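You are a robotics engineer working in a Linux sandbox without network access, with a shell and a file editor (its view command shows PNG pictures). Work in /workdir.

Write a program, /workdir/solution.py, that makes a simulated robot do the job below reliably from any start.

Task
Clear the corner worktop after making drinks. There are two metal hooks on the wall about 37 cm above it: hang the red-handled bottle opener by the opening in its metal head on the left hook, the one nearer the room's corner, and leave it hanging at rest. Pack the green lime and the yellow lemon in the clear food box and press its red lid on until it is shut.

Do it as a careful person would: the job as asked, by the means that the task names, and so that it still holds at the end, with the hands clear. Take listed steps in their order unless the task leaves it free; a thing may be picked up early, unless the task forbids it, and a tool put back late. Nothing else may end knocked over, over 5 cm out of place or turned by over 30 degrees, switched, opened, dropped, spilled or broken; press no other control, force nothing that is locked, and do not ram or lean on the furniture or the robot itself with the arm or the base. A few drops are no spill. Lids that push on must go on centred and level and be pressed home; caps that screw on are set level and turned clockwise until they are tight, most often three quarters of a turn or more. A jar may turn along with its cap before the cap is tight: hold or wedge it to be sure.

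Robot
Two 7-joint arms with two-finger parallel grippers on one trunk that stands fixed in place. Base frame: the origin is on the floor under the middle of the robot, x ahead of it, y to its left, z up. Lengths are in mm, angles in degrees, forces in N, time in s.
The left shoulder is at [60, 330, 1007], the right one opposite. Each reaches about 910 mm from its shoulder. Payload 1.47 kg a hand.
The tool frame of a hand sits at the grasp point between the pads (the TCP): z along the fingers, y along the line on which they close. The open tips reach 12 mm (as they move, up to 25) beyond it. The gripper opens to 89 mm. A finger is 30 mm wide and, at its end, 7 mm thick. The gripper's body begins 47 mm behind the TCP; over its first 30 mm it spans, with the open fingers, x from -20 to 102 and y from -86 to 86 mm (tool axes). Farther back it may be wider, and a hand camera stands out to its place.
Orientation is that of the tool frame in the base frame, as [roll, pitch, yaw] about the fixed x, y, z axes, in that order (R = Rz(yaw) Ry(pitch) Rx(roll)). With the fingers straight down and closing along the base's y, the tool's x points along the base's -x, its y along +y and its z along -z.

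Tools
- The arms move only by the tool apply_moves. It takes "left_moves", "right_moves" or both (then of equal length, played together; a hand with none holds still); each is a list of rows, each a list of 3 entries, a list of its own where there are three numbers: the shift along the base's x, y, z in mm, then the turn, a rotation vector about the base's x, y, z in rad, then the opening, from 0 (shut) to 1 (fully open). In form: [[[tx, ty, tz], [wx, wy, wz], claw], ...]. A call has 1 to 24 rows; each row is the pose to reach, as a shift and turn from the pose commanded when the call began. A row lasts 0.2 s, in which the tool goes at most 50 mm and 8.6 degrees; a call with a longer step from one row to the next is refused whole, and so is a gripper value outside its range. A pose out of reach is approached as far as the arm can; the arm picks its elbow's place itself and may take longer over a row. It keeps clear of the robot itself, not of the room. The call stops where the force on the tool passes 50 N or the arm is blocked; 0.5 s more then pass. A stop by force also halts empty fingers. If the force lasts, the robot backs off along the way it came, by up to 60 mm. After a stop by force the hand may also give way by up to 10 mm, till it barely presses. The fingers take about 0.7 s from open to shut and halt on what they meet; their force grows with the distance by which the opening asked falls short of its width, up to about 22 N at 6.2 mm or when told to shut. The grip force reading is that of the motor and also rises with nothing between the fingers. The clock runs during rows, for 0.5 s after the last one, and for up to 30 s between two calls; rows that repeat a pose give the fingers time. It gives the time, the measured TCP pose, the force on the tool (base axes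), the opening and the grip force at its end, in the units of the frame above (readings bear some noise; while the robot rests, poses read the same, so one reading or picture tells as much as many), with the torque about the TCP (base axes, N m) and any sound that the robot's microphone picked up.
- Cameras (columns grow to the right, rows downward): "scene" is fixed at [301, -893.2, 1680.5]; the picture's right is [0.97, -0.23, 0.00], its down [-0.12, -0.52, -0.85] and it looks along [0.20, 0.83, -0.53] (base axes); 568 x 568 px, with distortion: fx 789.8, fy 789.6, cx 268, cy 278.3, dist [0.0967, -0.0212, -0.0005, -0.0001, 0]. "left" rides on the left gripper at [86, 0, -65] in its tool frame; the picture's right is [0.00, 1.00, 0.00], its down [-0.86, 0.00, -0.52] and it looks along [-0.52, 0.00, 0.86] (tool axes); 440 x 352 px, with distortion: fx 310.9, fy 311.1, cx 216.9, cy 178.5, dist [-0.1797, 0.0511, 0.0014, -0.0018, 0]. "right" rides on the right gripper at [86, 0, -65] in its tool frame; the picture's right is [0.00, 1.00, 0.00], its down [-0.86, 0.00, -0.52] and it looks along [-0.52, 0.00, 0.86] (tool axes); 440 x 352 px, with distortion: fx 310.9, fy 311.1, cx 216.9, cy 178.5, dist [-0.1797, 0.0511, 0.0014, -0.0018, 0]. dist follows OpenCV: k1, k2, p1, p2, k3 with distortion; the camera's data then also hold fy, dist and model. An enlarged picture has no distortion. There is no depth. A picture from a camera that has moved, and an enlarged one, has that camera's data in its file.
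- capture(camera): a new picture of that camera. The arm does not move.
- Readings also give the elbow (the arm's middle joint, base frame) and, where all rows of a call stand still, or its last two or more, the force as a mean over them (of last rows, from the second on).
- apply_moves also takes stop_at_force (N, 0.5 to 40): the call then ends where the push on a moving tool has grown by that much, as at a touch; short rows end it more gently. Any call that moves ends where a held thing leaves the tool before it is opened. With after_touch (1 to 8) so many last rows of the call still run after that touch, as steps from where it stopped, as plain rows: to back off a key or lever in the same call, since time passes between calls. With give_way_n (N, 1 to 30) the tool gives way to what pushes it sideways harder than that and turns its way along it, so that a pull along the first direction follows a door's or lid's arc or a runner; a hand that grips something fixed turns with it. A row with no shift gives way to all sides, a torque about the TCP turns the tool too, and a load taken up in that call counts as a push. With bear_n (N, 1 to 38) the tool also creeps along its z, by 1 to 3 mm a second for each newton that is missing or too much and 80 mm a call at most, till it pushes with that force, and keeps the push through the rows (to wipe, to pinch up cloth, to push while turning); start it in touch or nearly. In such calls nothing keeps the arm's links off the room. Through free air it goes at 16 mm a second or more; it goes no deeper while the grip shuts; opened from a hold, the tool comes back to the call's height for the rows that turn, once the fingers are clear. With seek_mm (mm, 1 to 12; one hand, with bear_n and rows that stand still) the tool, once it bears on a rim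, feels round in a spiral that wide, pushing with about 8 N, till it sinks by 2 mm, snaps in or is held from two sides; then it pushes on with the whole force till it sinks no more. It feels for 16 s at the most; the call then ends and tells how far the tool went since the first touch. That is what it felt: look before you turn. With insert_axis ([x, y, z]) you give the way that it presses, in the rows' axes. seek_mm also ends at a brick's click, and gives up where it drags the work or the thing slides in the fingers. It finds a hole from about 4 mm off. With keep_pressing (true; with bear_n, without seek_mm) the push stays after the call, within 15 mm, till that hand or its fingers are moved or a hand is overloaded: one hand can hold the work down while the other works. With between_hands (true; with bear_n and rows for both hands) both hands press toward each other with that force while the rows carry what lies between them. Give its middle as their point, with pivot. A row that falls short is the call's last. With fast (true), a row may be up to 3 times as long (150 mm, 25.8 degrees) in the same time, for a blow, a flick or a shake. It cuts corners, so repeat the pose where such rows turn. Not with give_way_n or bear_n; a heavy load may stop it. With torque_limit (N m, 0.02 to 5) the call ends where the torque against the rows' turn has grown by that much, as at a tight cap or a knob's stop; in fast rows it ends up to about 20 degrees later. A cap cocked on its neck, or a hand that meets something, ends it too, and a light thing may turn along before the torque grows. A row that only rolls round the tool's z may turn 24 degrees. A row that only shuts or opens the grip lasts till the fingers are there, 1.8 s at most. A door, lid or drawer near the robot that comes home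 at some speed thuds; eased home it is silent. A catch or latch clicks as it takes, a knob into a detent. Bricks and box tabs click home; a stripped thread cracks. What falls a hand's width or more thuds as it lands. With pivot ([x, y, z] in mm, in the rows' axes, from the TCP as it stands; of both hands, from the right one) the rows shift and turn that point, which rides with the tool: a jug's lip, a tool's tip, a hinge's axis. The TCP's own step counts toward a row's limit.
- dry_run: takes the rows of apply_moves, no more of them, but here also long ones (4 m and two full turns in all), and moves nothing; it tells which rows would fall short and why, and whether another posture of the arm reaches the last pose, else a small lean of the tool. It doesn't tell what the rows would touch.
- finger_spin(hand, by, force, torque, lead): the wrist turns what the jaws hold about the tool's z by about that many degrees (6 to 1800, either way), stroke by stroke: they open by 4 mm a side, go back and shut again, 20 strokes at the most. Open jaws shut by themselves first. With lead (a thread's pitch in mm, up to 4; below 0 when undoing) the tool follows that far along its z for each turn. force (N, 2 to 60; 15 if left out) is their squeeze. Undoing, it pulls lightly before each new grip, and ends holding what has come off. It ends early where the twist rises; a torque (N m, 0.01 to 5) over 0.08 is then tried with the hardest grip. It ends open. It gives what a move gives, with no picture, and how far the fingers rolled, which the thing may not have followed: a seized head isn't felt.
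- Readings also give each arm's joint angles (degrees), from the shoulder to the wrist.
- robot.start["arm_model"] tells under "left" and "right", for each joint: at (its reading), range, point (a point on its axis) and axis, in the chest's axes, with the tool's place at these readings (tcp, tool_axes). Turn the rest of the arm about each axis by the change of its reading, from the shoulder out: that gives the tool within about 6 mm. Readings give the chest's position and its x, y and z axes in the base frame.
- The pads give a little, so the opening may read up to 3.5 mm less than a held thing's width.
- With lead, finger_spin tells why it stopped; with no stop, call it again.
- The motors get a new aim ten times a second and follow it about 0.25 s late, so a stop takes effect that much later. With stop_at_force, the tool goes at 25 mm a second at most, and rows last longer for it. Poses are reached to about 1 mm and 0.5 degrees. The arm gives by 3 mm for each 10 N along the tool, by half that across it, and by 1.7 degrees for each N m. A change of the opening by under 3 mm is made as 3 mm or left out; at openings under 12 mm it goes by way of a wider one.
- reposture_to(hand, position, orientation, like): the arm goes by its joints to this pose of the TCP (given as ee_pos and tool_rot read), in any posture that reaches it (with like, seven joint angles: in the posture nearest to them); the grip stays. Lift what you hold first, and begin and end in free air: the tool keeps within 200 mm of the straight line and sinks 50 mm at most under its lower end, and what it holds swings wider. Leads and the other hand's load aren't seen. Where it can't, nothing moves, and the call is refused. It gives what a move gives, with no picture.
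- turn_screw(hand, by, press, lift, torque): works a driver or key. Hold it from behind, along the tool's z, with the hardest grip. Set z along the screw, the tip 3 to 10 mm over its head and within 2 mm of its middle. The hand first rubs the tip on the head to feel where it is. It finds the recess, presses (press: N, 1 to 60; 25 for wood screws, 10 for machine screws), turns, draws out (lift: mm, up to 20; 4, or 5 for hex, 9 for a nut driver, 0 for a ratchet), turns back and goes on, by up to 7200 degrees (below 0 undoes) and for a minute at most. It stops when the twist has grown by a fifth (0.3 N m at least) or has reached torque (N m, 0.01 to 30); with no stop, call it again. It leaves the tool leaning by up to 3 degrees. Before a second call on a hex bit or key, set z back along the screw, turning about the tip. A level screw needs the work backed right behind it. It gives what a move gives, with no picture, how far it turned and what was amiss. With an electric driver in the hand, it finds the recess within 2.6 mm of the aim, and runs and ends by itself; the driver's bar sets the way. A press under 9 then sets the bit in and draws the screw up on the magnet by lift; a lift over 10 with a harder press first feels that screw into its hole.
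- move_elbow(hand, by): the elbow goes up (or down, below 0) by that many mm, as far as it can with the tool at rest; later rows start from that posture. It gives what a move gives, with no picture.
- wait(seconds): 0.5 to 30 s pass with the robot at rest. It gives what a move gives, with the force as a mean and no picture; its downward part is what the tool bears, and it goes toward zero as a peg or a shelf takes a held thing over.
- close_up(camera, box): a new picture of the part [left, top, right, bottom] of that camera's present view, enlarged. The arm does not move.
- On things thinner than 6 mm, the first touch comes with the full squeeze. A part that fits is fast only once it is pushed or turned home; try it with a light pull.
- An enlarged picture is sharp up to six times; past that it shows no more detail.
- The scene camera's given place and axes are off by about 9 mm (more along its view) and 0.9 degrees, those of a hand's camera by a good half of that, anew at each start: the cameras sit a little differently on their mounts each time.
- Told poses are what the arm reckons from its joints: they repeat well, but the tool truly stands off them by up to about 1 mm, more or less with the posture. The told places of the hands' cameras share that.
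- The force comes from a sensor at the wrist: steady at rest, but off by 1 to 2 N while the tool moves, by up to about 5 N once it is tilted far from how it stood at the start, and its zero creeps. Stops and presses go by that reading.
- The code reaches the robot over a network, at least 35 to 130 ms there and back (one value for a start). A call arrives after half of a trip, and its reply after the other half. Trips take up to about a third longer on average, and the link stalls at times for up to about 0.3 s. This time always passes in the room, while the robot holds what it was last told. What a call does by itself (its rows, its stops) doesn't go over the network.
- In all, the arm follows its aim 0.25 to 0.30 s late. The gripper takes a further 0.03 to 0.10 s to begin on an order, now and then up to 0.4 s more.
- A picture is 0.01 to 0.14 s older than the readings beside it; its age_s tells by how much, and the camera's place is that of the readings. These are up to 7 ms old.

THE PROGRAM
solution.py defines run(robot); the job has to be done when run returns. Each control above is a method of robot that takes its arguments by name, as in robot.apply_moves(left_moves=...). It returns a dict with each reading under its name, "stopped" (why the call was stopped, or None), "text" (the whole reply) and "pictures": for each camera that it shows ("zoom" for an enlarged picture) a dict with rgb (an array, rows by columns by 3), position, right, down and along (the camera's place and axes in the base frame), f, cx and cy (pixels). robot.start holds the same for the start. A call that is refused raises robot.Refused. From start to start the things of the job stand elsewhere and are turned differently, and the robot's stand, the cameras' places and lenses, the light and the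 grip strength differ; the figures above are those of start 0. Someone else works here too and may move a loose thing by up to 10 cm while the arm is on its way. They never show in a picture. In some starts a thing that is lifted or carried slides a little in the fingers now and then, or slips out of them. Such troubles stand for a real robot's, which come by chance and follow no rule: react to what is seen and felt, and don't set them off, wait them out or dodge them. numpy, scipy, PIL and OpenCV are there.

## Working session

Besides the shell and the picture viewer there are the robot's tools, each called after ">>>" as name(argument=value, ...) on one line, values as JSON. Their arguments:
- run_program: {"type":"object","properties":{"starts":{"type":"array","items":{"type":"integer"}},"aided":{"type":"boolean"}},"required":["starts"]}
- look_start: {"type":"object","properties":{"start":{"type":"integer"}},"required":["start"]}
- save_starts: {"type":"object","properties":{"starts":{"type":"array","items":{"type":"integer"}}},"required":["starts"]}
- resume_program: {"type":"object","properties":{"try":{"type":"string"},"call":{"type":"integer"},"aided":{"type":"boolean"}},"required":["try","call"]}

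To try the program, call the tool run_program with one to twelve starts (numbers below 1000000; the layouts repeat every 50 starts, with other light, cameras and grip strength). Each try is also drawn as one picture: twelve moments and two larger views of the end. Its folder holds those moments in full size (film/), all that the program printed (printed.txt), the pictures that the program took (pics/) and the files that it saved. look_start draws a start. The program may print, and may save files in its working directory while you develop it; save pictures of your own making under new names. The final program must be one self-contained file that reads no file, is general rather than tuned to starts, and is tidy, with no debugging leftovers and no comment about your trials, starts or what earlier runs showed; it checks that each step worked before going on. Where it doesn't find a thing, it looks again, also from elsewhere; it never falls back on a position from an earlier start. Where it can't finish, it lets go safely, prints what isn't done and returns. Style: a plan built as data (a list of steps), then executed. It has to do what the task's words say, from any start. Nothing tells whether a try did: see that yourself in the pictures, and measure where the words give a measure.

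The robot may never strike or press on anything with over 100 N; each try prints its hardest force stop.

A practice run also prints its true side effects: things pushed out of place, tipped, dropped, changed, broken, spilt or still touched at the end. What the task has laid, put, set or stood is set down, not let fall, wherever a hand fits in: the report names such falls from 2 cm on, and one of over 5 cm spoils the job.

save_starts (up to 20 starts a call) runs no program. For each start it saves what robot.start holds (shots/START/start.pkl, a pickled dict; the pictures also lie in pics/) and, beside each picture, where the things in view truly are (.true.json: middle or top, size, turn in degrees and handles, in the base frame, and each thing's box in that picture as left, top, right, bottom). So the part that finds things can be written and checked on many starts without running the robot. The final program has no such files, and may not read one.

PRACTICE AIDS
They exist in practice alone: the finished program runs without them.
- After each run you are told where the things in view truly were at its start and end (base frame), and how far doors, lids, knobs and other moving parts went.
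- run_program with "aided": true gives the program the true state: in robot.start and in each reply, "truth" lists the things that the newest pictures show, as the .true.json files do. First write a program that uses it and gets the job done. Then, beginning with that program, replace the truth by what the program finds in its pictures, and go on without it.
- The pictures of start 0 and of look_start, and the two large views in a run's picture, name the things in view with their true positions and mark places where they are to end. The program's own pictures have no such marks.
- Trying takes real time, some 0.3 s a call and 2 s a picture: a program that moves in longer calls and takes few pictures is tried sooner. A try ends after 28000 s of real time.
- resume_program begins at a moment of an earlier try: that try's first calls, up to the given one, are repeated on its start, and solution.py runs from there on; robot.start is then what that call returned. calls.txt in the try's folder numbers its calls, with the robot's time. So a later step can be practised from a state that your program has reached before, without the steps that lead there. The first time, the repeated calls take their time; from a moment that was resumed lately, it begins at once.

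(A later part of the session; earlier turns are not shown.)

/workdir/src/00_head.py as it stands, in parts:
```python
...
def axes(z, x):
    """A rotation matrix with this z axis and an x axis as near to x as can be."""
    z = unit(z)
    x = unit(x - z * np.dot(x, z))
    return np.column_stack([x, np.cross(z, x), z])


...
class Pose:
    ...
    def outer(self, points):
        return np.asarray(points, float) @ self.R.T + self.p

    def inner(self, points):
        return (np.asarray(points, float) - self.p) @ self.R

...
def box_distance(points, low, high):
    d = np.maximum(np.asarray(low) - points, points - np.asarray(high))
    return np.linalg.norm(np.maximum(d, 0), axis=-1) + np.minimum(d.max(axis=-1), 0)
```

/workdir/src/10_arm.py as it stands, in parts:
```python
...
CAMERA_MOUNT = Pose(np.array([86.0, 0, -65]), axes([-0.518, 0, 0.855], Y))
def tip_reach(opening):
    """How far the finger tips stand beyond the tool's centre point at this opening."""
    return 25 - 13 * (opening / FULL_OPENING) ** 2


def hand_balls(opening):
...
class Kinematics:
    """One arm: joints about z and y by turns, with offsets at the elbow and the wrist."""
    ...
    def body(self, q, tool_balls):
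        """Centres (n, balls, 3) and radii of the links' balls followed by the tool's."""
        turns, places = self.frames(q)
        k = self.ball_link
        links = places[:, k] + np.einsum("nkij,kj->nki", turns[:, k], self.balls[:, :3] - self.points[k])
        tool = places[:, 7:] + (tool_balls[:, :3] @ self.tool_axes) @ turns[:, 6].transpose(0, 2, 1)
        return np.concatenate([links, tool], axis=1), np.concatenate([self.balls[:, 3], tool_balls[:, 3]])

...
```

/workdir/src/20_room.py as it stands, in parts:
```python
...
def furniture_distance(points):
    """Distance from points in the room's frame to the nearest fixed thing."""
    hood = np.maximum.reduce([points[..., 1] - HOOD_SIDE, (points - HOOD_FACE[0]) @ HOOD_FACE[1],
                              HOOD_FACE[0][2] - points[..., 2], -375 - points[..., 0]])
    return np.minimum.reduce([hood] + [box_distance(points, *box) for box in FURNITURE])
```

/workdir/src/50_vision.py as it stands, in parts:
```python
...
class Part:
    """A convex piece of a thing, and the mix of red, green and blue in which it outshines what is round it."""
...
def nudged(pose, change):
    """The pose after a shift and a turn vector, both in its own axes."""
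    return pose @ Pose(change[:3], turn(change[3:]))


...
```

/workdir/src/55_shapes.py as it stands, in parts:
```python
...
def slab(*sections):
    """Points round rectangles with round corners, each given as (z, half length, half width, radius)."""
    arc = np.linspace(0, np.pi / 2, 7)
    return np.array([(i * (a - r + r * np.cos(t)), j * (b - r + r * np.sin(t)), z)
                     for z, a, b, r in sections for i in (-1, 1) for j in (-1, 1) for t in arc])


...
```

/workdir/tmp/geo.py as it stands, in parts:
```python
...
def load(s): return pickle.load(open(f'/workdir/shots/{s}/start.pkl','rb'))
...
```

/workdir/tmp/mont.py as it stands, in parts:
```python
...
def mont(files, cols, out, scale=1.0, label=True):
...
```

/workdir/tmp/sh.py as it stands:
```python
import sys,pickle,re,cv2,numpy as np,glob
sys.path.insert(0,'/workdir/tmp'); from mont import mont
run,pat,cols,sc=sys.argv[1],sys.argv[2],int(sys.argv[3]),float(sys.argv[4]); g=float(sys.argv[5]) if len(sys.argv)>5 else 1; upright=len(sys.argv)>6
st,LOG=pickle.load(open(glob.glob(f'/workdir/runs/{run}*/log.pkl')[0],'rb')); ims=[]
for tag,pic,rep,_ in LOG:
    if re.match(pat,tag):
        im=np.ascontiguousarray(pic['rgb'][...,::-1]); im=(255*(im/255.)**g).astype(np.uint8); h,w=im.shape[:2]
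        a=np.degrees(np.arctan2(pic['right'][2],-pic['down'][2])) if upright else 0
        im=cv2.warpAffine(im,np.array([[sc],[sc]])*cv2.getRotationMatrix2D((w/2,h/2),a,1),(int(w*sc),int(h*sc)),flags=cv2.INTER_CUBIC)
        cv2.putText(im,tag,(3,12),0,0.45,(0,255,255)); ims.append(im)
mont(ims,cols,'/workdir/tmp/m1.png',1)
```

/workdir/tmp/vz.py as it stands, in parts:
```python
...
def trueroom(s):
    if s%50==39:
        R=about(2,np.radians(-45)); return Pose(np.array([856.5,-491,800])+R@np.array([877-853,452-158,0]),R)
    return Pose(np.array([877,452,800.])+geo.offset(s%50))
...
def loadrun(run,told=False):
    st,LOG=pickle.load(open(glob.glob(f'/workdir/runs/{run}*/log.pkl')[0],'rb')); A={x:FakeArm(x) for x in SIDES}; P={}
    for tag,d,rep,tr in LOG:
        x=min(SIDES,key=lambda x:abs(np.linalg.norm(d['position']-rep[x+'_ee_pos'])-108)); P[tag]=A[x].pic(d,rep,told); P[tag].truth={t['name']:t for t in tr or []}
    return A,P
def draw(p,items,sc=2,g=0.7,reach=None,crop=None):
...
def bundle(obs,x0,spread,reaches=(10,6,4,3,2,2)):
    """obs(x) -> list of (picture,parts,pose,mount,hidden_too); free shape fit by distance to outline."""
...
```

>>> run_program(starts=[18,0,7,10,13,24], aided=true)

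```text
start 18: the program ran to its end; ended at 135 s after 117 calls; force stops 0; side effects: none; picture: runs/020_start18/film.png
truly, at the start (base frame, mm): bottle opener middle [518.0, 436.0, 812.0], turned -162.0 degrees; left corner hook top [803.0, 208.0, 1172.0], turned -90.0 degrees; lime middle [370.0, 373.0, 823.0], turned 5.0 degrees; food box middle [386.0, 63.0, 830.0], turned 173.0 degrees; lemon middle [671.0, 39.0, 828.0], turned -2.0 degrees
truly, at the end (base frame, mm): left corner hook top [803.0, 208.0, 1172.0], turned -90.0 degrees; lime middle [370.0, 373.0, 823.0], turned 5.0 degrees; food box middle [386.0, 63.0, 830.0], turned 173.0 degrees; lemon middle [671.0, 39.0, 828.0], turned -2.0 degrees
[827. 502. 800.]
right t 8.2 cost 0.22 [ 684.8   82.  1144.2] [  39.5   34.3    0.9   56.2  -30.8   58.8 -131. ]
right 88.8 88.8
right 60 60.0
right 30 30.0
right 0 0.0
right t 34.7 cost 0.61 [ 299.7 -299.9 1300.3] [  43.5  -28.   -17.8   81.8   -9.7  124.5 -157.9]
left t 50.1 cost 0.62 [ 668.2  317.7 1086.8] [ 36.9  25.2 -18.2 120.7  55.5 -61.6  32.7]
left 88.8 88.8
left 60 60.0
left 30 30.0
left 0 0.0
left t 73.5 cost 0.16 [ 752.3  188.7 1180.8] [ 35.4  49.5 -18.   81.   45.2 -70.4   9.6]
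  hop dev 13 [ 32.8  23.6 -15.6  87.   -2.7 -19.5 -66.7] [ 2.2  0.3 -4.5 -0.2 -5.8 -0.2  7.1]
left t 87.8 cost 0.49 [ 752.2  187.9 1249.9] [  27.6   14.2  -11.6   80.8  -49.    38.2 -153. ]
left t 96.9 cost 0.22 [ 745.   195.8 1235.1] [ 32.1   9.  -22.9  94.2 -75.3  15.8 -33.9]
NO POSE [ 784.6  139.6 1234.7]
  hop dev 17 [ 64.1  19.2 -58.4 106.6  -0.4 -14.2   2. ] [ 1.1  0.6 -3.2 -0.3 -9.3  0.1  9.6]
left t 105.9 cost 0.41 [ 743.1  207.8 1227.1] [ 68.9  20.7 -63.5 108.6  12.6 -19.3   7.1]
left t 116.3 cost 0.29 [ 741.3  207.4 1219.1] [  72.7   27.4  -74.8  110.6   -6.4  -24.3 -148. ]
left t 130.5 cost 0.33 [ 732.9  207.8 1214.9] [ 65.3  24.1 -53.8 109.4  34.  -32.4  80.8]
left t 134.7 cost 0.26 [ 621.8  179.8 1186.6] [ 67.   34.3 -39.6 111.6  62.6 -73.1  25.6]

start 0: the program crashed; ended at 0 s after 0 calls; force stops 0; side effects: none; picture: runs/020_start0/film.png
truly, at the start (base frame, mm): bottle opener middle [489.0, 364.0, 812.0], turned -20.0 degrees; lime middle [480.0, 230.0, 823.0], turned 0.0 degrees; food box middle [533.0, 42.0, 830.0], turned 36.0 degrees; lemon middle [798.0, -46.0, 828.0], turned -97.0 degrees; light switch middle [455.0, 440.0, 1236.0], turned to 6.0 degrees (shut -6.0, open 6.0)
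truly, at the end (base frame, mm): bottle opener middle [489.0, 364.0, 812.0], turned -20.0 degrees; lime middle [480.0, 230.0, 823.0], turned 0.0 degrees; food box middle [533.0, 42.0, 830.0], turned 36.0 degrees; lemon middle [798.0, -46.0, 828.0], turned -97.0 degrees; light switch middle [455.0, 440.0, 1236.0], turned to 6.0 degrees (shut -6.0, open 6.0)
truly, parts that move: light switch turns from -6 (shut) to 6 (open) degrees: 6 at the start, 6 to 6 on the way, 6 at the end
Traceback (most recent call last):
  File "solution.py", line 562, in run
    else: off=np.array(T['lid']['centre'])-[509,-130,813]
                       ~^^^^^^^
KeyError: 'lid'

start 7: the program ran to its end; ended at 132 s after 120 calls; force stops 0; side effects: none; picture: runs/020_start7/film.png
truly, at the start (base frame, mm): bottle opener middle [848.0, 226.0, 812.0], turned -63.0 degrees; left corner hook top [903.0, 158.0, 1172.0], turned -90.0 degrees; lime middle [657.0, 216.0, 823.0], turned 96.0 degrees; food box middle [485.0, 17.0, 830.0], turned 4.0 degrees; lemon middle [765.0, -81.0, 828.0], turned 178.0 degrees; light switch middle [505.0, 440.0, 1236.0], turned to 6.0 degrees (shut -6.0, open 6.0)
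truly, at the end (base frame, mm): bottle opener middle [848.0, 226.0, 812.0], turned -63.0 degrees; left corner hook top [903.0, 158.0, 1172.0], turned -90.0 degrees; food box middle [485.0, 17.0, 830.0], turned 4.0 degrees; lemon middle [765.0, -81.0, 828.0], turned 178.0 degrees; light switch middle [505.0, 440.0, 1236.0], turned to 6.0 degrees (shut -6.0, open 6.0)
truly, parts that move: light switch turns from -6 (shut) to 6 (open) degrees: 6 at the start, 6 to 6 on the way, 6 at the end
[927. 452. 800.]
right t 7.2 cost 0.23 [ 783.4   12.3 1139.2] [  29.5   37.5   -5.9   58.1   -0.7   37.5 -133.5]
right 88.8 88.8
right 60 60.0
right 30 29.9
right 0 0.0
right t 33.3 cost 0.62 [ 300.8 -300.1 1300.1] [  43.5  -27.6  -18.    81.5   -9.8  124.8 -158.1]
left t 48.9 cost 0.62 [ 768.   266.6 1086.5] [ 31.9  43.8 -12.5  86.1  66.6 -54.7  15.9]
left 88.8 88.8
left 60 60.0
left 30 29.9
left 0 0.0
left t 73.2 cost 0.27 [ 852.   178.5 1180.5] [ 14.7  63.5 -17.4  55.4  -2.  -56.  -14.5]
  hop dev 13 [ 21.   55.1 -10.5  52.    8.4 -27.7 -57.1] [ 2.6  0.4 -8.   0.5 -1.3  0.   8.1]
  hop dev 36 [ 21.8  51.7 -10.1  51.7  12.2 -17.1 -75.8] [  2.4   0.1 -10.9   1.  -12.9  -0.   21.2]
left t 85.7 cost 0.91 [ 852.1  178.  1249.8] [  17.6   35.4  -13.    54.5   26.    29.2 -166.8]
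left t 93.2 cost 0.23 [ 844.9  146.7 1235.5] [ 23.   33.2 -13.1  62.9 -53.5  20.7 -52.6]
NO POSE [ 884.6   89.6 1234.7]
left t 99.3 cost 0.40 [ 842.3  157.7 1227.3] [ 42.7  38.2 -47.5  76.9 -14.4  -7.4  41.3]
  hop dev 20 [ 44.8  40.2 -51.5  77.9 -13.6 -10.1 -46.4] [ -0.7  -0.3  -1.2  -1.  -11.9   0.2  11.8]
  hop dev 21 [ 45.9  41.2 -53.6  78.5 -13.2 -11.4 -90.2] [ -0.6  -0.1  -1.5  -1.3 -11.4   0.4  11.7]
  hop dev 25 [  47.    42.2  -55.6   79.   -12.8  -12.7 -134. ] [  0.    0.7  -3.4  -1.5 -13.3  -0.2  15.1]
left t 109.9 cost 0.35 [ 841.8  157.5 1219.4] [  47.    42.9  -59.    77.5  -26.1  -12.9 -118.9]
  hop dev 14 [ 47.8  43.6 -59.   77.7 -20.  -13.1 -97.2] [-0.1 -0.2  1.8  0.7  6.9 -0.4 -7.7]
  hop dev 26 [ 48.5  44.3 -59.1  77.9 -13.9 -13.4 -75.5] [ -0.2  -0.6   4.    0.5  14.    0.2 -15.5]
  hop dev 40 [ 49.3  45.  -59.1  78.1  -7.8 -13.6 -53.8] [ -1.1  -1.    6.8  -0.2  20.5  -0.2 -23.6]
  hop dev 17 [ 49.   44.7 -53.2  78.1  15.5 -14.  -55.5] [-0.4  0.1  2.4 -1.2  8.9  0.3 -9.7]
  hop dev 34 [ 49.8  45.4 -54.1  78.3  18.2 -14.2 -33.5] [ -1.8  -0.5   6.3  -2.7  17.   -0.4 -19.8]
  hop dev 24 [ 51.4  46.9 -55.9  78.7  23.8 -14.5  10.3] [ -1.4  -0.5   4.6  -2.5  12.6   0.1 -15. ]
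  hop dev 13 [ 52.2  47.6 -56.7  78.8  26.5 -14.7  32.2] [-0.5 -0.1  2.  -1.1  6.6 -0.2 -7.1]
  hop dev 31 [ 52.9  48.3 -57.6  79.   29.3 -14.9  54.2] [ -1.5  -0.4   5.1  -3.4  15.7  -0.  -18.2]
  hop dev 17 [ 53.7  49.  -58.5  79.2  32.1 -15.1  76.1] [-0.6 -0.   2.4 -1.7  7.8 -0.  -8.7]
left t 125.8 cost 0.54 [ 832.8  157.9 1214.8] [ 54.5  50.1 -59.   78.7  38.2 -15.2  95. ]
left t 132.2 cost 0.29 [ 721.9  130.1 1186.2] [ 44.6  51.  -17.9  71.7  63.6 -69.2   6.4]

start 10: the program ran to its end; ended at 134 s after 120 calls; force stops 0; side effects: none; picture: runs/020_start10/film.png
truly, at the start (base frame, mm): bottle opener middle [665.0, 299.0, 812.0], turned -7.0 degrees; left corner hook top [853.0, 158.0, 1172.0], turned -90.0 degrees; lime middle [421.0, 209.0, 823.0], turned 94.0 degrees; food box middle [536.0, 30.0, 830.0], turned -150.0 degrees; lemon middle [797.0, -114.0, 828.0], turned -177.0 degrees
truly, at the end (base frame, mm): bottle opener middle [665.0, 299.0, 812.0], turned -7.0 degrees; left corner hook top [853.0, 158.0, 1172.0], turned -90.0 degrees; lime middle [421.0, 209.0, 823.0], turned 94.0 degrees; food box middle [536.0, 30.0, 830.0], turned -150.0 degrees; lemon middle [797.0, -114.0, 828.0], turned -177.0 degrees
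[877. 452. 800.]
right t 10.2 cost 0.22 [ 733.4   12.1 1139.3] [  36.    25.4  -10.7   77.6   -2.3   30.2 -130.1]
right 88.8 88.9
right 60 60.1
right 30 29.9
right 0 0.0
right t 37.1 cost 0.57 [ 299.5 -300.6 1300.1] [  43.3  -28.   -17.6   81.8  -10.   124.6 -157.9]
left t 53.8 cost 0.59 [ 718.   267.4 1087. ] [ 38.7  35.9 -17.5 101.9  64.7 -57.8  23.5]
left 88.8 88.9
left 60 60.1
left 30 29.9
left 0 0.0
left t 75.2 cost 0.21 [ 802.2  158.3 1175.6] [ 26.3  58.5 -15.2  68.2  24.1 -66.6  -8. ]
  hop dev 23 [ 25.3  30.6  -2.8  72.7   8.9 -10.9 -84.5] [ -0.5  -0.2  -2.1   0.2 -12.2   0.   13.2]
left t 85.6 cost 0.44 [ 801.9  158.5 1254.7] [  23.2   25.1  -11.4   66.1  -15.6   32.7 -155.9]
left t 93.4 cost 0.22 [ 794.9  146.  1235.2] [ 32.3  22.1 -21.7  79.  -62.1  18.3 -42.3]
NO POSE [ 834.6   89.6 1234.7]
  hop dev 14 [ 58.6  32.9 -53.4  91.1  27.6 -12.4   0. ] [ 0.4  0.  -1.9  1.  -8.1  0.   8.5]
left t 101.3 cost 0.43 [ 793.   158.  1227.1] [ 59.   32.9 -55.3  92.1  19.5 -12.4   8.5]
  hop dev 15 [ 59.3  33.3 -56.2  92.4  17.3 -13.  -11.3] [ 0.5  0.2 -2.4  0.6 -8.3  0.1  8.7]
  hop dev 30 [ 59.5  33.7 -57.2  92.8  15.1 -13.7 -31.1] [  0.8   0.7  -4.7   0.7 -16.5  -0.3  17.6]
  hop dev 45 [ 59.8  34.2 -58.1  93.1  13.  -14.3 -50.9] [  1.2   1.5  -7.5   0.1 -24.5  -0.2  26.7]
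  hop dev 21 [ 61.   35.8 -65.1  93.5  -9.2 -15.  -45.2] [  0.1   0.7  -3.   -0.9 -11.2  -0.4  12. ]
  hop dev 20 [ 61.1  36.  -64.2  94.   -4.7 -16.  -87.1] [  0.9   1.4  -4.2  -0.5 -10.3  -0.2  12.2]
  hop dev 14 [  61.2   36.3  -62.9   94.9    2.1  -17.6 -150. ] [ 0.4  0.6 -2.5  0.  -7.1 -0.2  7.7]
left t 113.8 cost 0.34 [ 791.5  158.3 1220.3] [  61.6   36.9  -65.4   94.9   -5.   -17.8 -142.3]
  hop dev 17 [  60.9   37.6  -62.3   96.3   -5.4  -13.9 -120.6] [-0.4 -0.5  2.6  0.1  9.4 -0.  -9.8]
  hop dev 22 [ 61.9  40.6 -57.1  96.4  19.  -13.2  27.7] [ -0.9  -0.4   3.4  -1.5  12.3  -0.2 -12.9]
  hop dev 14 [ 63.5  41.  -59.1  94.4  31.8 -18.9  69.2] [-1.4 -1.2  3.6 -1.3  6.5 -0.4 -8.2]
left t 128.8 cost 0.45 [ 782.6  157.5 1215.4] [ 64.3  41.2 -60.2  93.4  38.1 -21.8  90. ]
left t 134.2 cost 0.29 [ 672.5  130.1 1187.1] [ 56.3  43.9 -28.4  89.   66.3 -71.   14.1]

start 13: the program ran to its end; ended at 156 s after 140 calls; force stops 2, the hardest at 63 N; side effects: none; picture: runs/020_start13/film.png
truly, at the start (base frame, mm): bottle opener middle [691.0, 384.0, 812.0], turned 83.0 degrees; left corner hook top [753.0, 258.0, 1172.0], turned -90.0 degrees; lime middle [385.0, 468.0, 823.0], turned -93.0 degrees; food box middle [526.0, 240.0, 830.0], turned 29.0 degrees; lemon middle [698.0, 112.0, 828.0], turned 2.0 degrees; lid middle [409.0, -30.0, 813.0], turned 0.0 degrees
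truly, at the end (base frame, mm): left corner hook top [753.0, 258.0, 1172.0], turned -90.0 degrees; food box middle [526.0, 240.0, 830.0], turned 29.0 degrees; lemon middle [698.0, 112.0, 828.0], turned 2.0 degrees; light switch middle [355.0, 540.0, 1236.0], turned to 6.0 degrees (shut -6.0, open 6.0)
truly, parts that move: light switch turns from -6 (shut) to 6 (open) degrees: 6 at the start, 6 to 6 on the way, 6 at the end
[777. 552. 800.]
right t 4.9 cost 0.18 [ 635.4  132.1 1143.6] [  47.5   34.    -1.5   56.1  -32.5   62.4 -125.5]
right 88.8 88.9
right 60 60.1
right 30 29.9
right 0 0.0
right t 32.6 cost 0.59 [ 299.8 -300.  1299.8] [  47.4  -28.7  -19.4   81.8  -10.9  124.8 -156. ]
left t 47.6 cost 0.63 [ 623.7  362.2 1105.5] [ 39.2  10.3 -19.  121.9  77.2 -50.8  33.8]
left 88.8 88.9
left 60 60.1
left 30 29.9
left 0 0.0
left t 69.5 cost 0.27 [ 702.4  237.7 1180.7] [ 41.   39.1 -27.2 103.6  41.2 -75.1  21.3]
left t 82.5 cost 0.49 [ 701.7  238.6 1249.4] [  40.6    1.   -27.5   97.1  -52.3   33.8 -152.2]
left t 90.3 cost 0.25 [ 694.6  246.  1235.4] [ 34.6  -3.1 -27.8 106.6 -84.4  14.3 -30. ]
left t 104.7 cost 1.35 [ 734.6  189.6 1194.9] [ 57.3  53.3 -49.5  62.9 -69.1  80.1 167.9]
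  hop dev 147 [ 46.7  44.7 -43.4  81.7 -65.4  83.2 154.9] [ 9.4  5.7 -6.7 -9.1 -3.   1.8  6.4]
  ! reposture_to 108.4 stopped (left hand): the force on the tool passed its limit at 57 N (the readings are from after the stop); the commanded pose is now the measured one {}
SETBACK the left arm was stopped on its way: stopped (left hand): the force on the tool passed its limit at 57 N (the readings are from after the stop); the commanded pose is now the measured one
  hop dev 113 [ 55.8  48.9 -46.2  79.5 -57.1  82.8 155.7] [-0.2  0.4 -3.  -8.  -9.2  2.1  4.3]
  ! reposture_to 109.9 stopped (left hand): the force on the tool passed its limit at 63 N (the readings are from after the stop); the commanded pose is now the measured one {}
SETBACK the left arm was stopped on its way: stopped (left hand): the force on the tool passed its limit at 63 N (the readings are from after the stop); the commanded pose is now the measured one
  hop dev 19 [-73.8 -17.1  68.6 117.7 -30.5 -13.3  53.3] [ -1.9  -0.7  -0.3  -1.6 -10.9  -0.4  10.8]
left t 126.5 cost 0.92 [ 692.9  257.4 1227.9] [-87.2 -20.7  80.6 120.8 -22.6 -24.6  40.3]
left t 137.7 cost 0.33 [ 691.9  258.4 1219.1] [ -92.5  -26.4   82.7  122.3  -22.6  -31.1 -134.9]
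left t 149.3 cost 0.42 [ 683.2  257.9 1215.2] [-34.4  10.6  58.4 119.7  39.5 -47.5  50.9]
left t 156.3 cost 0.37 [ 572.1  217.9 1215.4] [ 44.2  11.7  -3.1 109.   81.1 -74.4  32.3]

start 24: the program ran to its end; ended at 137 s after 121 calls; force stops 0; side effects: none; picture: runs/020_start24/film.png
truly, at the start (base frame, mm): bottle opener middle [571.0, 186.0, 812.0], turned 134.0 degrees; left corner hook top [853.0, 158.0, 1172.0], turned -90.0 degrees; lime middle [394.0, 257.0, 823.0], turned -99.0 degrees; food box middle [395.0, 42.0, 830.0], turned -88.0 degrees; lemon middle [710.0, 0.0, 828.0], turned 0.0 degrees
truly, at the end (base frame, mm): bottle opener middle [571.0, 186.0, 812.0], turned 134.0 degrees; left corner hook top [853.0, 158.0, 1172.0], turned -90.0 degrees; lime middle [394.0, 257.0, 823.0], turned -99.0 degrees; food box middle [395.0, 42.0, 830.0], turned -88.0 degrees; lemon middle [710.0, 0.0, 828.0], turned 0.0 degrees; light switch middle [455.0, 440.0, 1236.0], turned to 6.0 degrees (shut -6.0, open 6.0)
truly, parts that move: light switch turns from -6 (shut) to 6 (open) degrees: 6 at the start, 6 to 6 on the way, 6 at the end
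[877. 452. 800.]
right t 8.3 cost 0.22 [ 733.2   12.3 1139.5] [  36.1   25.4  -10.7   77.4   -2.4   30.5 -130.1]
right 88.8 88.7
right 60 60.0
right 30 29.9
right 0 0.0
right t 35.9 cost 0.57 [ 300.4 -300.  1299.3] [  42.1  -28.1  -17.1   82.2   -9.5  124.  -158.5]
left t 51.5 cost 0.57 [ 717.9  268.4 1087.8] [ 32.1  34.9  -9.3 101.8  62.1 -61.   21.7]
left 88.8 88.7
left 60 60.0
left 30 29.9
left 0 0.0
left t 73.8 cost 0.19 [ 802.3  157.8 1174.5] [ 23.   57.9  -8.3  67.9  21.1 -67.5 -11.9]
  hop dev 13 [ 26.1  42.8  -8.6  63.7   3.9 -23.2 -67.7] [ 2.2  0.3 -5.8 -0.1 -3.9  0.2  7.8]
left t 85.1 cost 0.43 [ 802.2  158.2 1254.2] [  23.6   25.3  -12.    66.   -15.3   32.7 -156.1]
left t 93.1 cost 0.22 [ 795.4  146.  1234.7] [ 32.8  22.3 -22.2  78.8 -61.8  18.7 -42.7]
NO POSE [ 834.6   89.6 1234.7]
  hop dev 16 [ 58.6  32.8 -53.4  91.2  27.6 -12.5   0. ] [ 0.1 -0.2 -1.6  1.  -8.8 -0.1  8.8]
left t 101.4 cost 0.43 [ 792.5  158.7 1227.8] [ 58.7  32.6 -55.   92.2  18.8 -12.6   8.8]
  hop dev 15 [ 59.   33.1 -56.   92.5  16.7 -13.2 -11.1] [ 0.8  0.5 -2.8  0.5 -8.   0.2  9. ]
  hop dev 30 [ 59.3  33.5 -57.   92.9  14.6 -13.8 -30.9] [  0.9   0.7  -4.8   0.5 -16.7   0.2  17.6]
  hop dev 45 [ 59.6  34.  -58.   93.2  12.5 -14.5 -50.8] [  1.6   1.6  -7.9   0.1 -24.6  -0.1  27. ]
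  hop dev 21 [ 61.2  35.7 -65.4  93.6  -9.7 -15.1 -44.8] [  0.6   1.1  -3.6  -0.9 -10.8   0.1  12.2]
  hop dev 26 [ 61.2  35.9 -64.4  94.1  -5.  -16.1 -86.9] [  0.6   1.4  -4.4  -1.  -13.2  -0.1  15. ]
  hop dev 22 [  61.2   36.2  -63.4   94.7   -0.3  -17.1 -129. ] [  1.    1.4  -4.5  -0.4 -11.3  -0.   13.1]
  hop dev 15 [  61.2   36.3  -62.9   94.9    2.1  -17.6 -150. ] [ 0.6  0.8 -2.8 -0.2 -7.1  0.3  8.1]
left t 114.2 cost 0.34 [ 792.1  157.9 1219.5] [  61.8   37.1  -65.7   94.7   -5.   -17.3 -141.9]
  hop dev 14 [  61.5   39.7  -67.    94.9   -1.5  -16.3 -122.6] [-0.5 -0.5  2.5 -0.1  7.2 -0.1 -8.1]
  hop dev 27 [  61.2   42.4  -68.3   95.1    2.1  -15.3 -103.4] [ -1.2  -1.3   5.   -0.7  14.1  -0.3 -15.8]
  hop dev 40 [ 60.9  45.  -69.6  95.3   5.6 -14.3 -84.1] [ -1.3  -1.1   6.4  -1.9  21.8  -0.  -23.4]
  hop dev 17 [ 60.1  43.6 -62.9  93.4  28.6 -15.1 -85.6] [-0.7 -0.1  2.5 -1.7  9.1 -0.1 -9.5]
left t 131.2 cost 0.45 [ 782.5  159.1 1215.3] [ 64.4  41.2 -60.2  93.5  38.4 -21.8  89.8]
left t 136.6 cost 0.29 [ 672.   130.1 1187.5] [ 57.9  44.5 -30.7  89.   67.4 -69.9  14.9]
```

```bash
cd /workdir/tmp && cat > t.py <<'E'
from vz import *
st=geo.load(13); k=Kinematics(st,'left'); room=trueroom(13)
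for q in ([57.3,53.3,-49.5,62.9,-69.1,80.1,167.9],np.array([46.7,44.7,-43.4,81.7,-65.4,83.2,154.9])+[9.4,5.7,-6.7,-9.1,-3,1.8,6.4],np.array([55.8,48.9,-46.2,79.5,-57.1,82.8,155.7])+[-.2,.4,-3,-8,-9.2,2.1,4.3]):
    c,r=k.body(np.radians([q]),hand_balls(88.8)); c=room.inner(c[0])
    d=furniture_distance(c)-r; i=d.argmin(); print('furn',i,len(k.balls),d[i],c[i])
    for y in (-294,-484):
        d=box_distance(c,(-31,y-3,368),(0,y+3,420))-r; i=d.argmin(); print(' hook',y,i,d[i],c[i])
E
python t.py; grep -n "reposture_to" /workdir/runs/020_start13/calls.txt | sed -n 60,75p | cut -c1-260
```

```text
furn 49 29 10.91525170653631 [ -15.42 -377.86  433.61]
 hook -294 43 41.27833701479216 [ -52.87 -334.91  354.59]
 hook -484 37 5.695995636732999 [ -41.84 -458.57  348.4 ]
furn 37 29 29.20268687752116 [ -55.2  -367.51  315.33]
 hook -294 49 1.5269828964702246 [ -33.8  -285.66  400.86]
 hook -484 27 62.30252568035239 [-119.11 -444.93  323.01]
furn 49 29 29.35327109471143 [ -33.85 -284.09  400.86]
 hook -294 52 1.5519308431317924 [ -39.24 -299.28  399.78]
 hook -484 27 58.115879280407086 [-119.81 -447.56  333.08]
101:101 112.5 s reposture_to
102:102 114.3 s reposture_to
103:103 116.2 s reposture_to
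104:104 117.3 s reposture_to
105:105 118.5 s reposture_to
106:106 119.6 s reposture_to
107:107 120.9 s reposture_to
108:108 122.0 s reposture_to
109:109 123.1 s reposture_to
110:110 124.2 s reposture_to
111:111 125.2 s reposture_to
112:112 126.5 s reposture_to
114:114 128.1 s reposture_to
115:115 129.3 s reposture_to
116:116 130.5 s reposture_to
117:117 131.7 s reposture_to
```

```bash
cd /workdir/tmp && python sh.py 020_start18 'leftf|leftz' 3 1.5 0.6
```

```text
(no output)
```

View /workdir/tmp/m1.png

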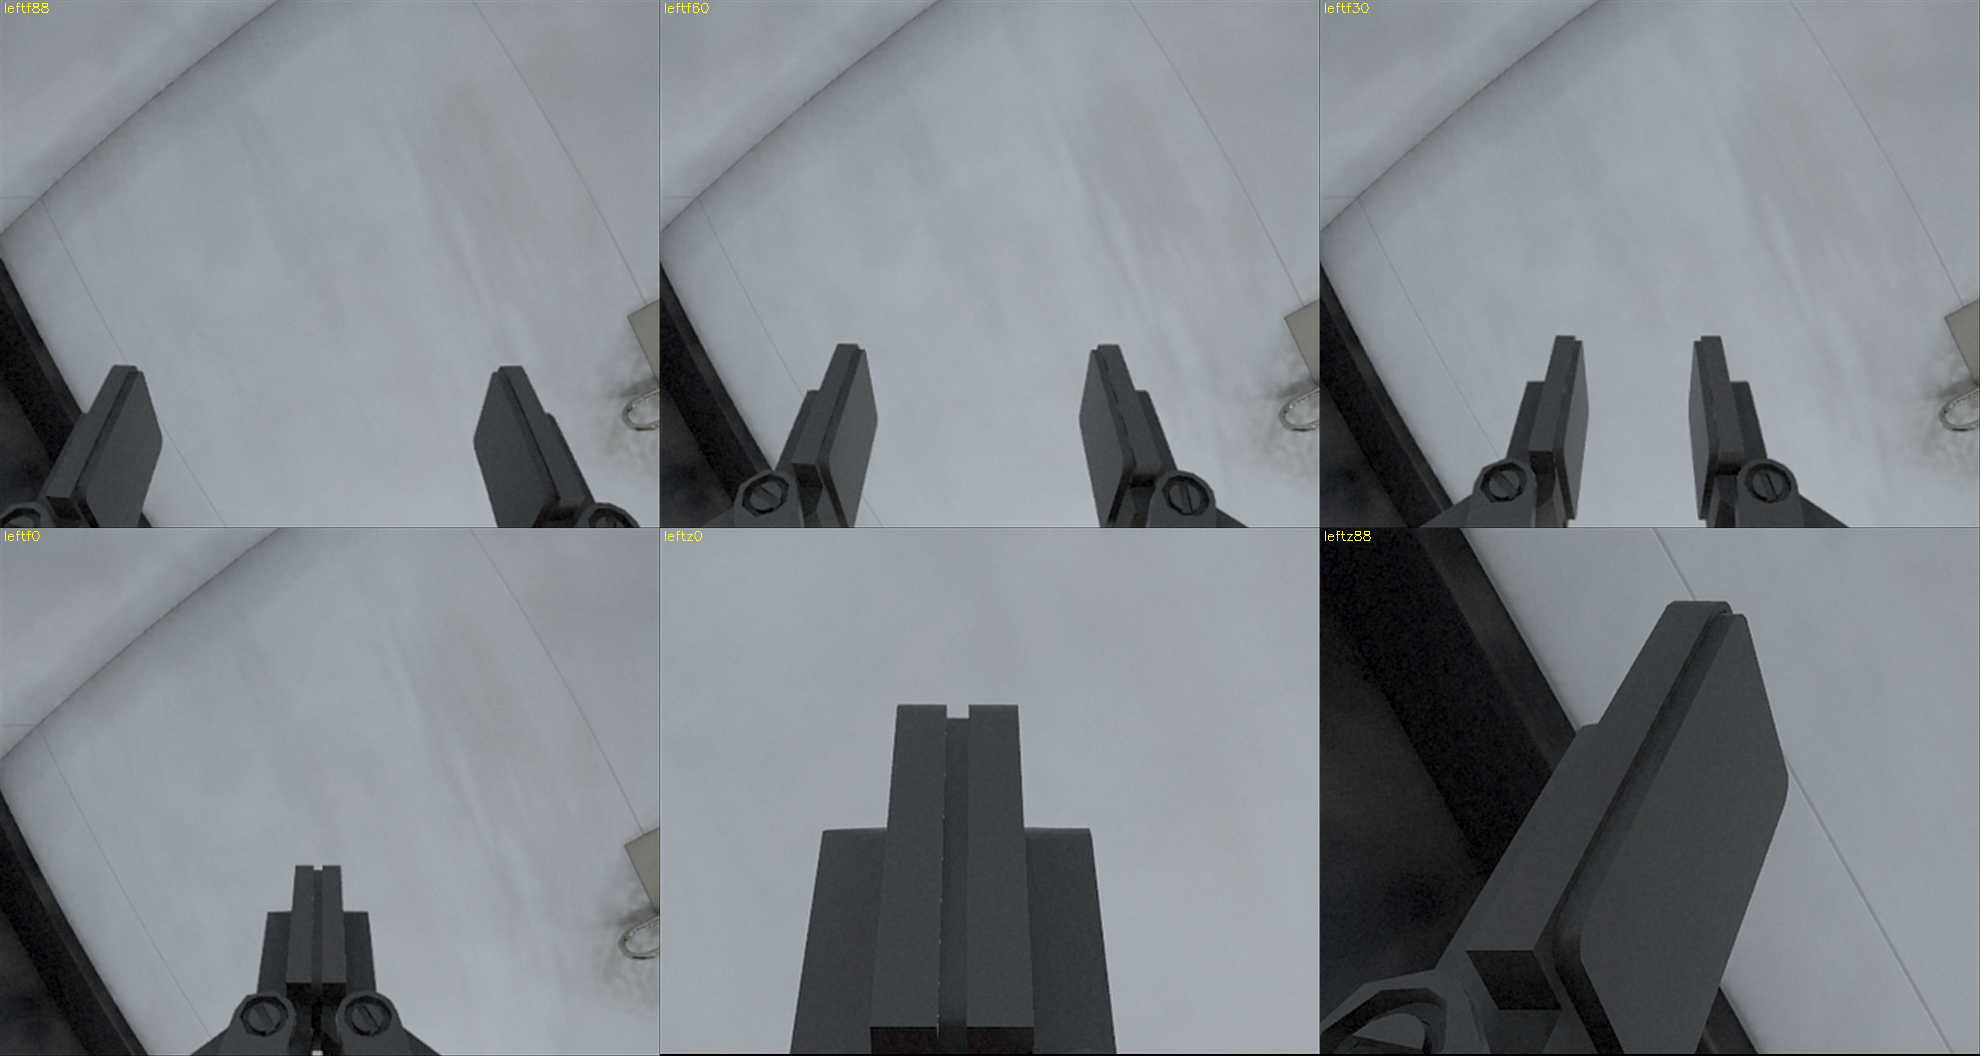

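```bash
cd /workdir/tmp && cat > c2.py <<'E'
from vz import *
def plate(a,b): return [Part(slab((0,b,a,0.1),(0.6,b,a,0.1)),np.array([0,0,-1.]))]
res={}
for told in (False,True):
 for s in (18,7,10,13,24):
  A,P=loadrun(f'020_start{s}',told); tags=[t for t in P if t.startswith('plate')]; room=trueroom(s)
  def obs(x):
    m=nudged(CAMERA_MOUNT,x[:6]); pose=Pose(room.outer(x[6:9]),axes(-X,Z))
    return [(P[t],plate(*x[9:11]),pose,m,False) for t in tags]
  x=bundle(obs,[0]*6+[-5,-293,420,41.3,24.4],[4,4,4,.008,.008,.008,5,5,5,3,3],(14,10,6,4,3,2,2)); print(told,s,x[:3],np.degrees(x[3:6]),x[6:]); res[s,told]=x
pickle.dump(res,open('mounts.pkl','wb'))
E
time python c2.py
```

```text
median miss [0.14 0.27 0.43 0.14 0.31 0.18 0.16]
False 18 [ 1.34 -2.2  -9.88] [ 0.51  0.32 -0.05] [  -5.46 -292.41  422.6    43.43   25.68]
median miss [0.3  0.68 0.2  0.37 0.27 0.25 0.12]
False 7 [-2.01 -0.   -0.99] [ 0.03  0.15 -0.1 ] [  -6.25 -293.87  421.61   43.36   25.75]
median miss [0.16 0.32 0.43 0.28 0.09 0.18 0.08]
False 10 [ 3.43 -1.59  1.09] [0.57 0.3  0.43] [  -5.91 -294.5   422.1    43.69   25.92]
median miss [0.19 0.22 0.72 1.96 0.28 0.59 0.48 0.12]
False 13 [-8.59  5.41 12.59] [ 0.36 -0.06  0.71] [  -3.15 -295.8   421.56   43.8    26.08]
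median miss [0.2  0.15 0.28 0.11 1.94 0.78 0.09]
False 24 [ 2.19  5.85 -1.38] [ 0.38 -0.04 -0.59] [  -4.73 -294.32  420.95   43.39   25.8 ]
median miss [0.26 0.64 0.12 0.15 1.44 0.16 0.13]
True 18 [  1.38  -0.62 -11.16] [0.54 0.38 0.02] [  -6.2  -293.1   423.28   43.36   25.64]
median miss [0.28 0.23 0.37 0.16 0.18 0.23 0.22]
True 7 [-2.19 -0.91 -0.24] [-0.33  0.15 -0.07] [  -4.48 -294.31  422.62   43.47   25.84]
median miss [0.42 0.57 0.54 0.41 0.16 0.34 0.13]
True 10 [ 4.02 -1.15  0.55] [0.53 0.16 0.4 ] [  -5.11 -295.19  422.45   43.92   26.05]
median miss [1.15 0.26 0.53 0.46 0.32 0.78 0.54 0.29]
True 13 [-7.65  5.9  11.52] [ 0.17 -0.2   0.78] [  -4.61 -295.32  423.01   43.6    26.13]
median miss [0.24 0.25 0.2  0.36 0.38 0.47 0.15]
True 24 [ 1.58  7.29 -1.14] [ 0.42  0.15 -0.54] [  -6.2  -294.9   421.74   43.19   25.61]
real	0m14.215s
user	0m14.007s
sys	0m0.118s
```

```bash
cd /workdir/tmp && cat > c3.py <<'E'
from vz import *
def plate(a,b): return [Part(slab((0,b,a,0.1),(0.6,b,a,0.1)),np.array([0,0,-1.]))]
def fingers(o,P):
    gap,pad,thick,rib,half,rad,phalf,prad,pback,rhalf,rback,rrad,t0,t1,t2=P; u=o/88.8; tip=t0+t1*u+t2*u*u
    parts=[]
    for s in (-1,1):
        place=Pose(np.array([0,s*o/2,tip-20]),np.array([X,s*Z,Y]))
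        for (y0,y1,h,back,r) in ((gap,pad,phalf,pback,prad),(pad,thick,half,0,rad),(thick,rib,rhalf,rback,rrad)):
            parts.append(Part(place.outer(slab((y0,h,20,r),(y1,h,20,r))-back*Y),-LIGHT))
    return parts
M=pickle.load(open('mounts.pkl','rb')); S=(18,7,10,13,24); R={s:loadrun(f'020_start{s}') for s in S}
F0=[-1,1,7,12,15,2,14,2,1,10,12,2,25,0,-13]; FS=[1,1,1,2,1,1,1,1,1,3,3,1,1,3,3]
def obs(x,joint=False):
    out=[]
    for i,s in enumerate(S):
        A,P=R[s]; v=x[15+9*i:24+9*i] if joint else M[s,False]; m=nudged(CAMERA_MOUNT,v[:6])
        for t in ('leftf88','leftf60','leftf30','leftf0'):
            p=P[t]; out.append((p,fingers(p.opening,x[:15]),p.tool,m,lambda pts,o=p.opening:pts[:,2]>tip_reach(o)-22))
        if joint: out+=[(P[t],plate(43.45,25.8),Pose(trueroom(s).outer(v[6:9]),axes(-X,Z)),m,False) for t in P if t.startswith('plate')]
    return out
if __name__=='__main__':
  x=bundle(obs,F0,FS,(8,5,3,2)); print(x)
  x=bundle(lambda x:obs(x,True),list(x)+[v for s in S for v in M[s,False][:9]],FS+[3,3,3,.006,.006,.006,3,3,3]*5,(4,2,2)); print(x[:15])
  for i,s in enumerate(S): v=x[15+9*i:24+9*i]; print(s,v[:3],np.degrees(v[3:6]),v[6:])
  pickle.dump(x,open('fing.pkl','wb'))
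  ims=[]
  for p,parts,pose,m,_ in obs(x,True)[:4]: p.arm.mount=m; ims.append(draw(p,[(parts,pose)],4,0.6)[800:])
  mont(ims,1,'m1.png',0.75)
E
time python c3.py
```

```text
median miss [0.24 0.27 0.34 0.92 0.39 0.41 0.54 0.98 0.69 0.32 0.67 0.76 0.85 1.31 1.32 0.93 0.43 0.56 0.39 0.56]
[  0.02   1.74   6.33  12.91  15.89   2.97  15.5    3.91   0.51   8.75  10.92   1.99  24.3    9.12 -21.15]
median miss [0.1  0.28 0.18 0.27 0.08 0.29 0.48 0.18 0.27 0.2  0.14 0.17 0.23 0.31 0.25 0.65 0.45 0.23 0.34 0.25 0.28 0.17 0.17 0.27 0.32 0.25 0.13 0.4  0.42 0.26 0.09 0.21 0.09
 0.27 0.23 0.45 0.4  0.62 0.65 0.92 1.07 0.5  0.93 0.35 0.32 0.17 0.2  0.37 0.39 0.21 0.14 0.25 0.11 1.   0.34 0.2 ]
[  0.     1.22   6.02  12.81  16.57   3.79  15.26   4.42  -0.35   8.81   9.95   2.62  23.76   9.72 -21.59]
18 [  1.27  -2.01 -10.47] [ 0.56  0.34 -0.09] [  -5.56 -292.4   422.61]
7 [-2.21 -0.78 -0.67] [-0.15  0.2  -0.07] [  -5.8  -293.92  421.58]
10 [ 3.13 -2.    2.18] [0.45 0.38 0.42] [  -5.77 -294.52  422.07]
13 [-7.54  5.68 12.45] [ 0.36 -0.3   0.7 ] [  -4.06 -296.    421.78]
24 [ 1.8   5.83 -1.41] [ 0.38  0.07 -0.53] [  -4.69 -294.33  420.97]
real	1m7.011s
user	1m5.999s
sys	0m0.463s
```

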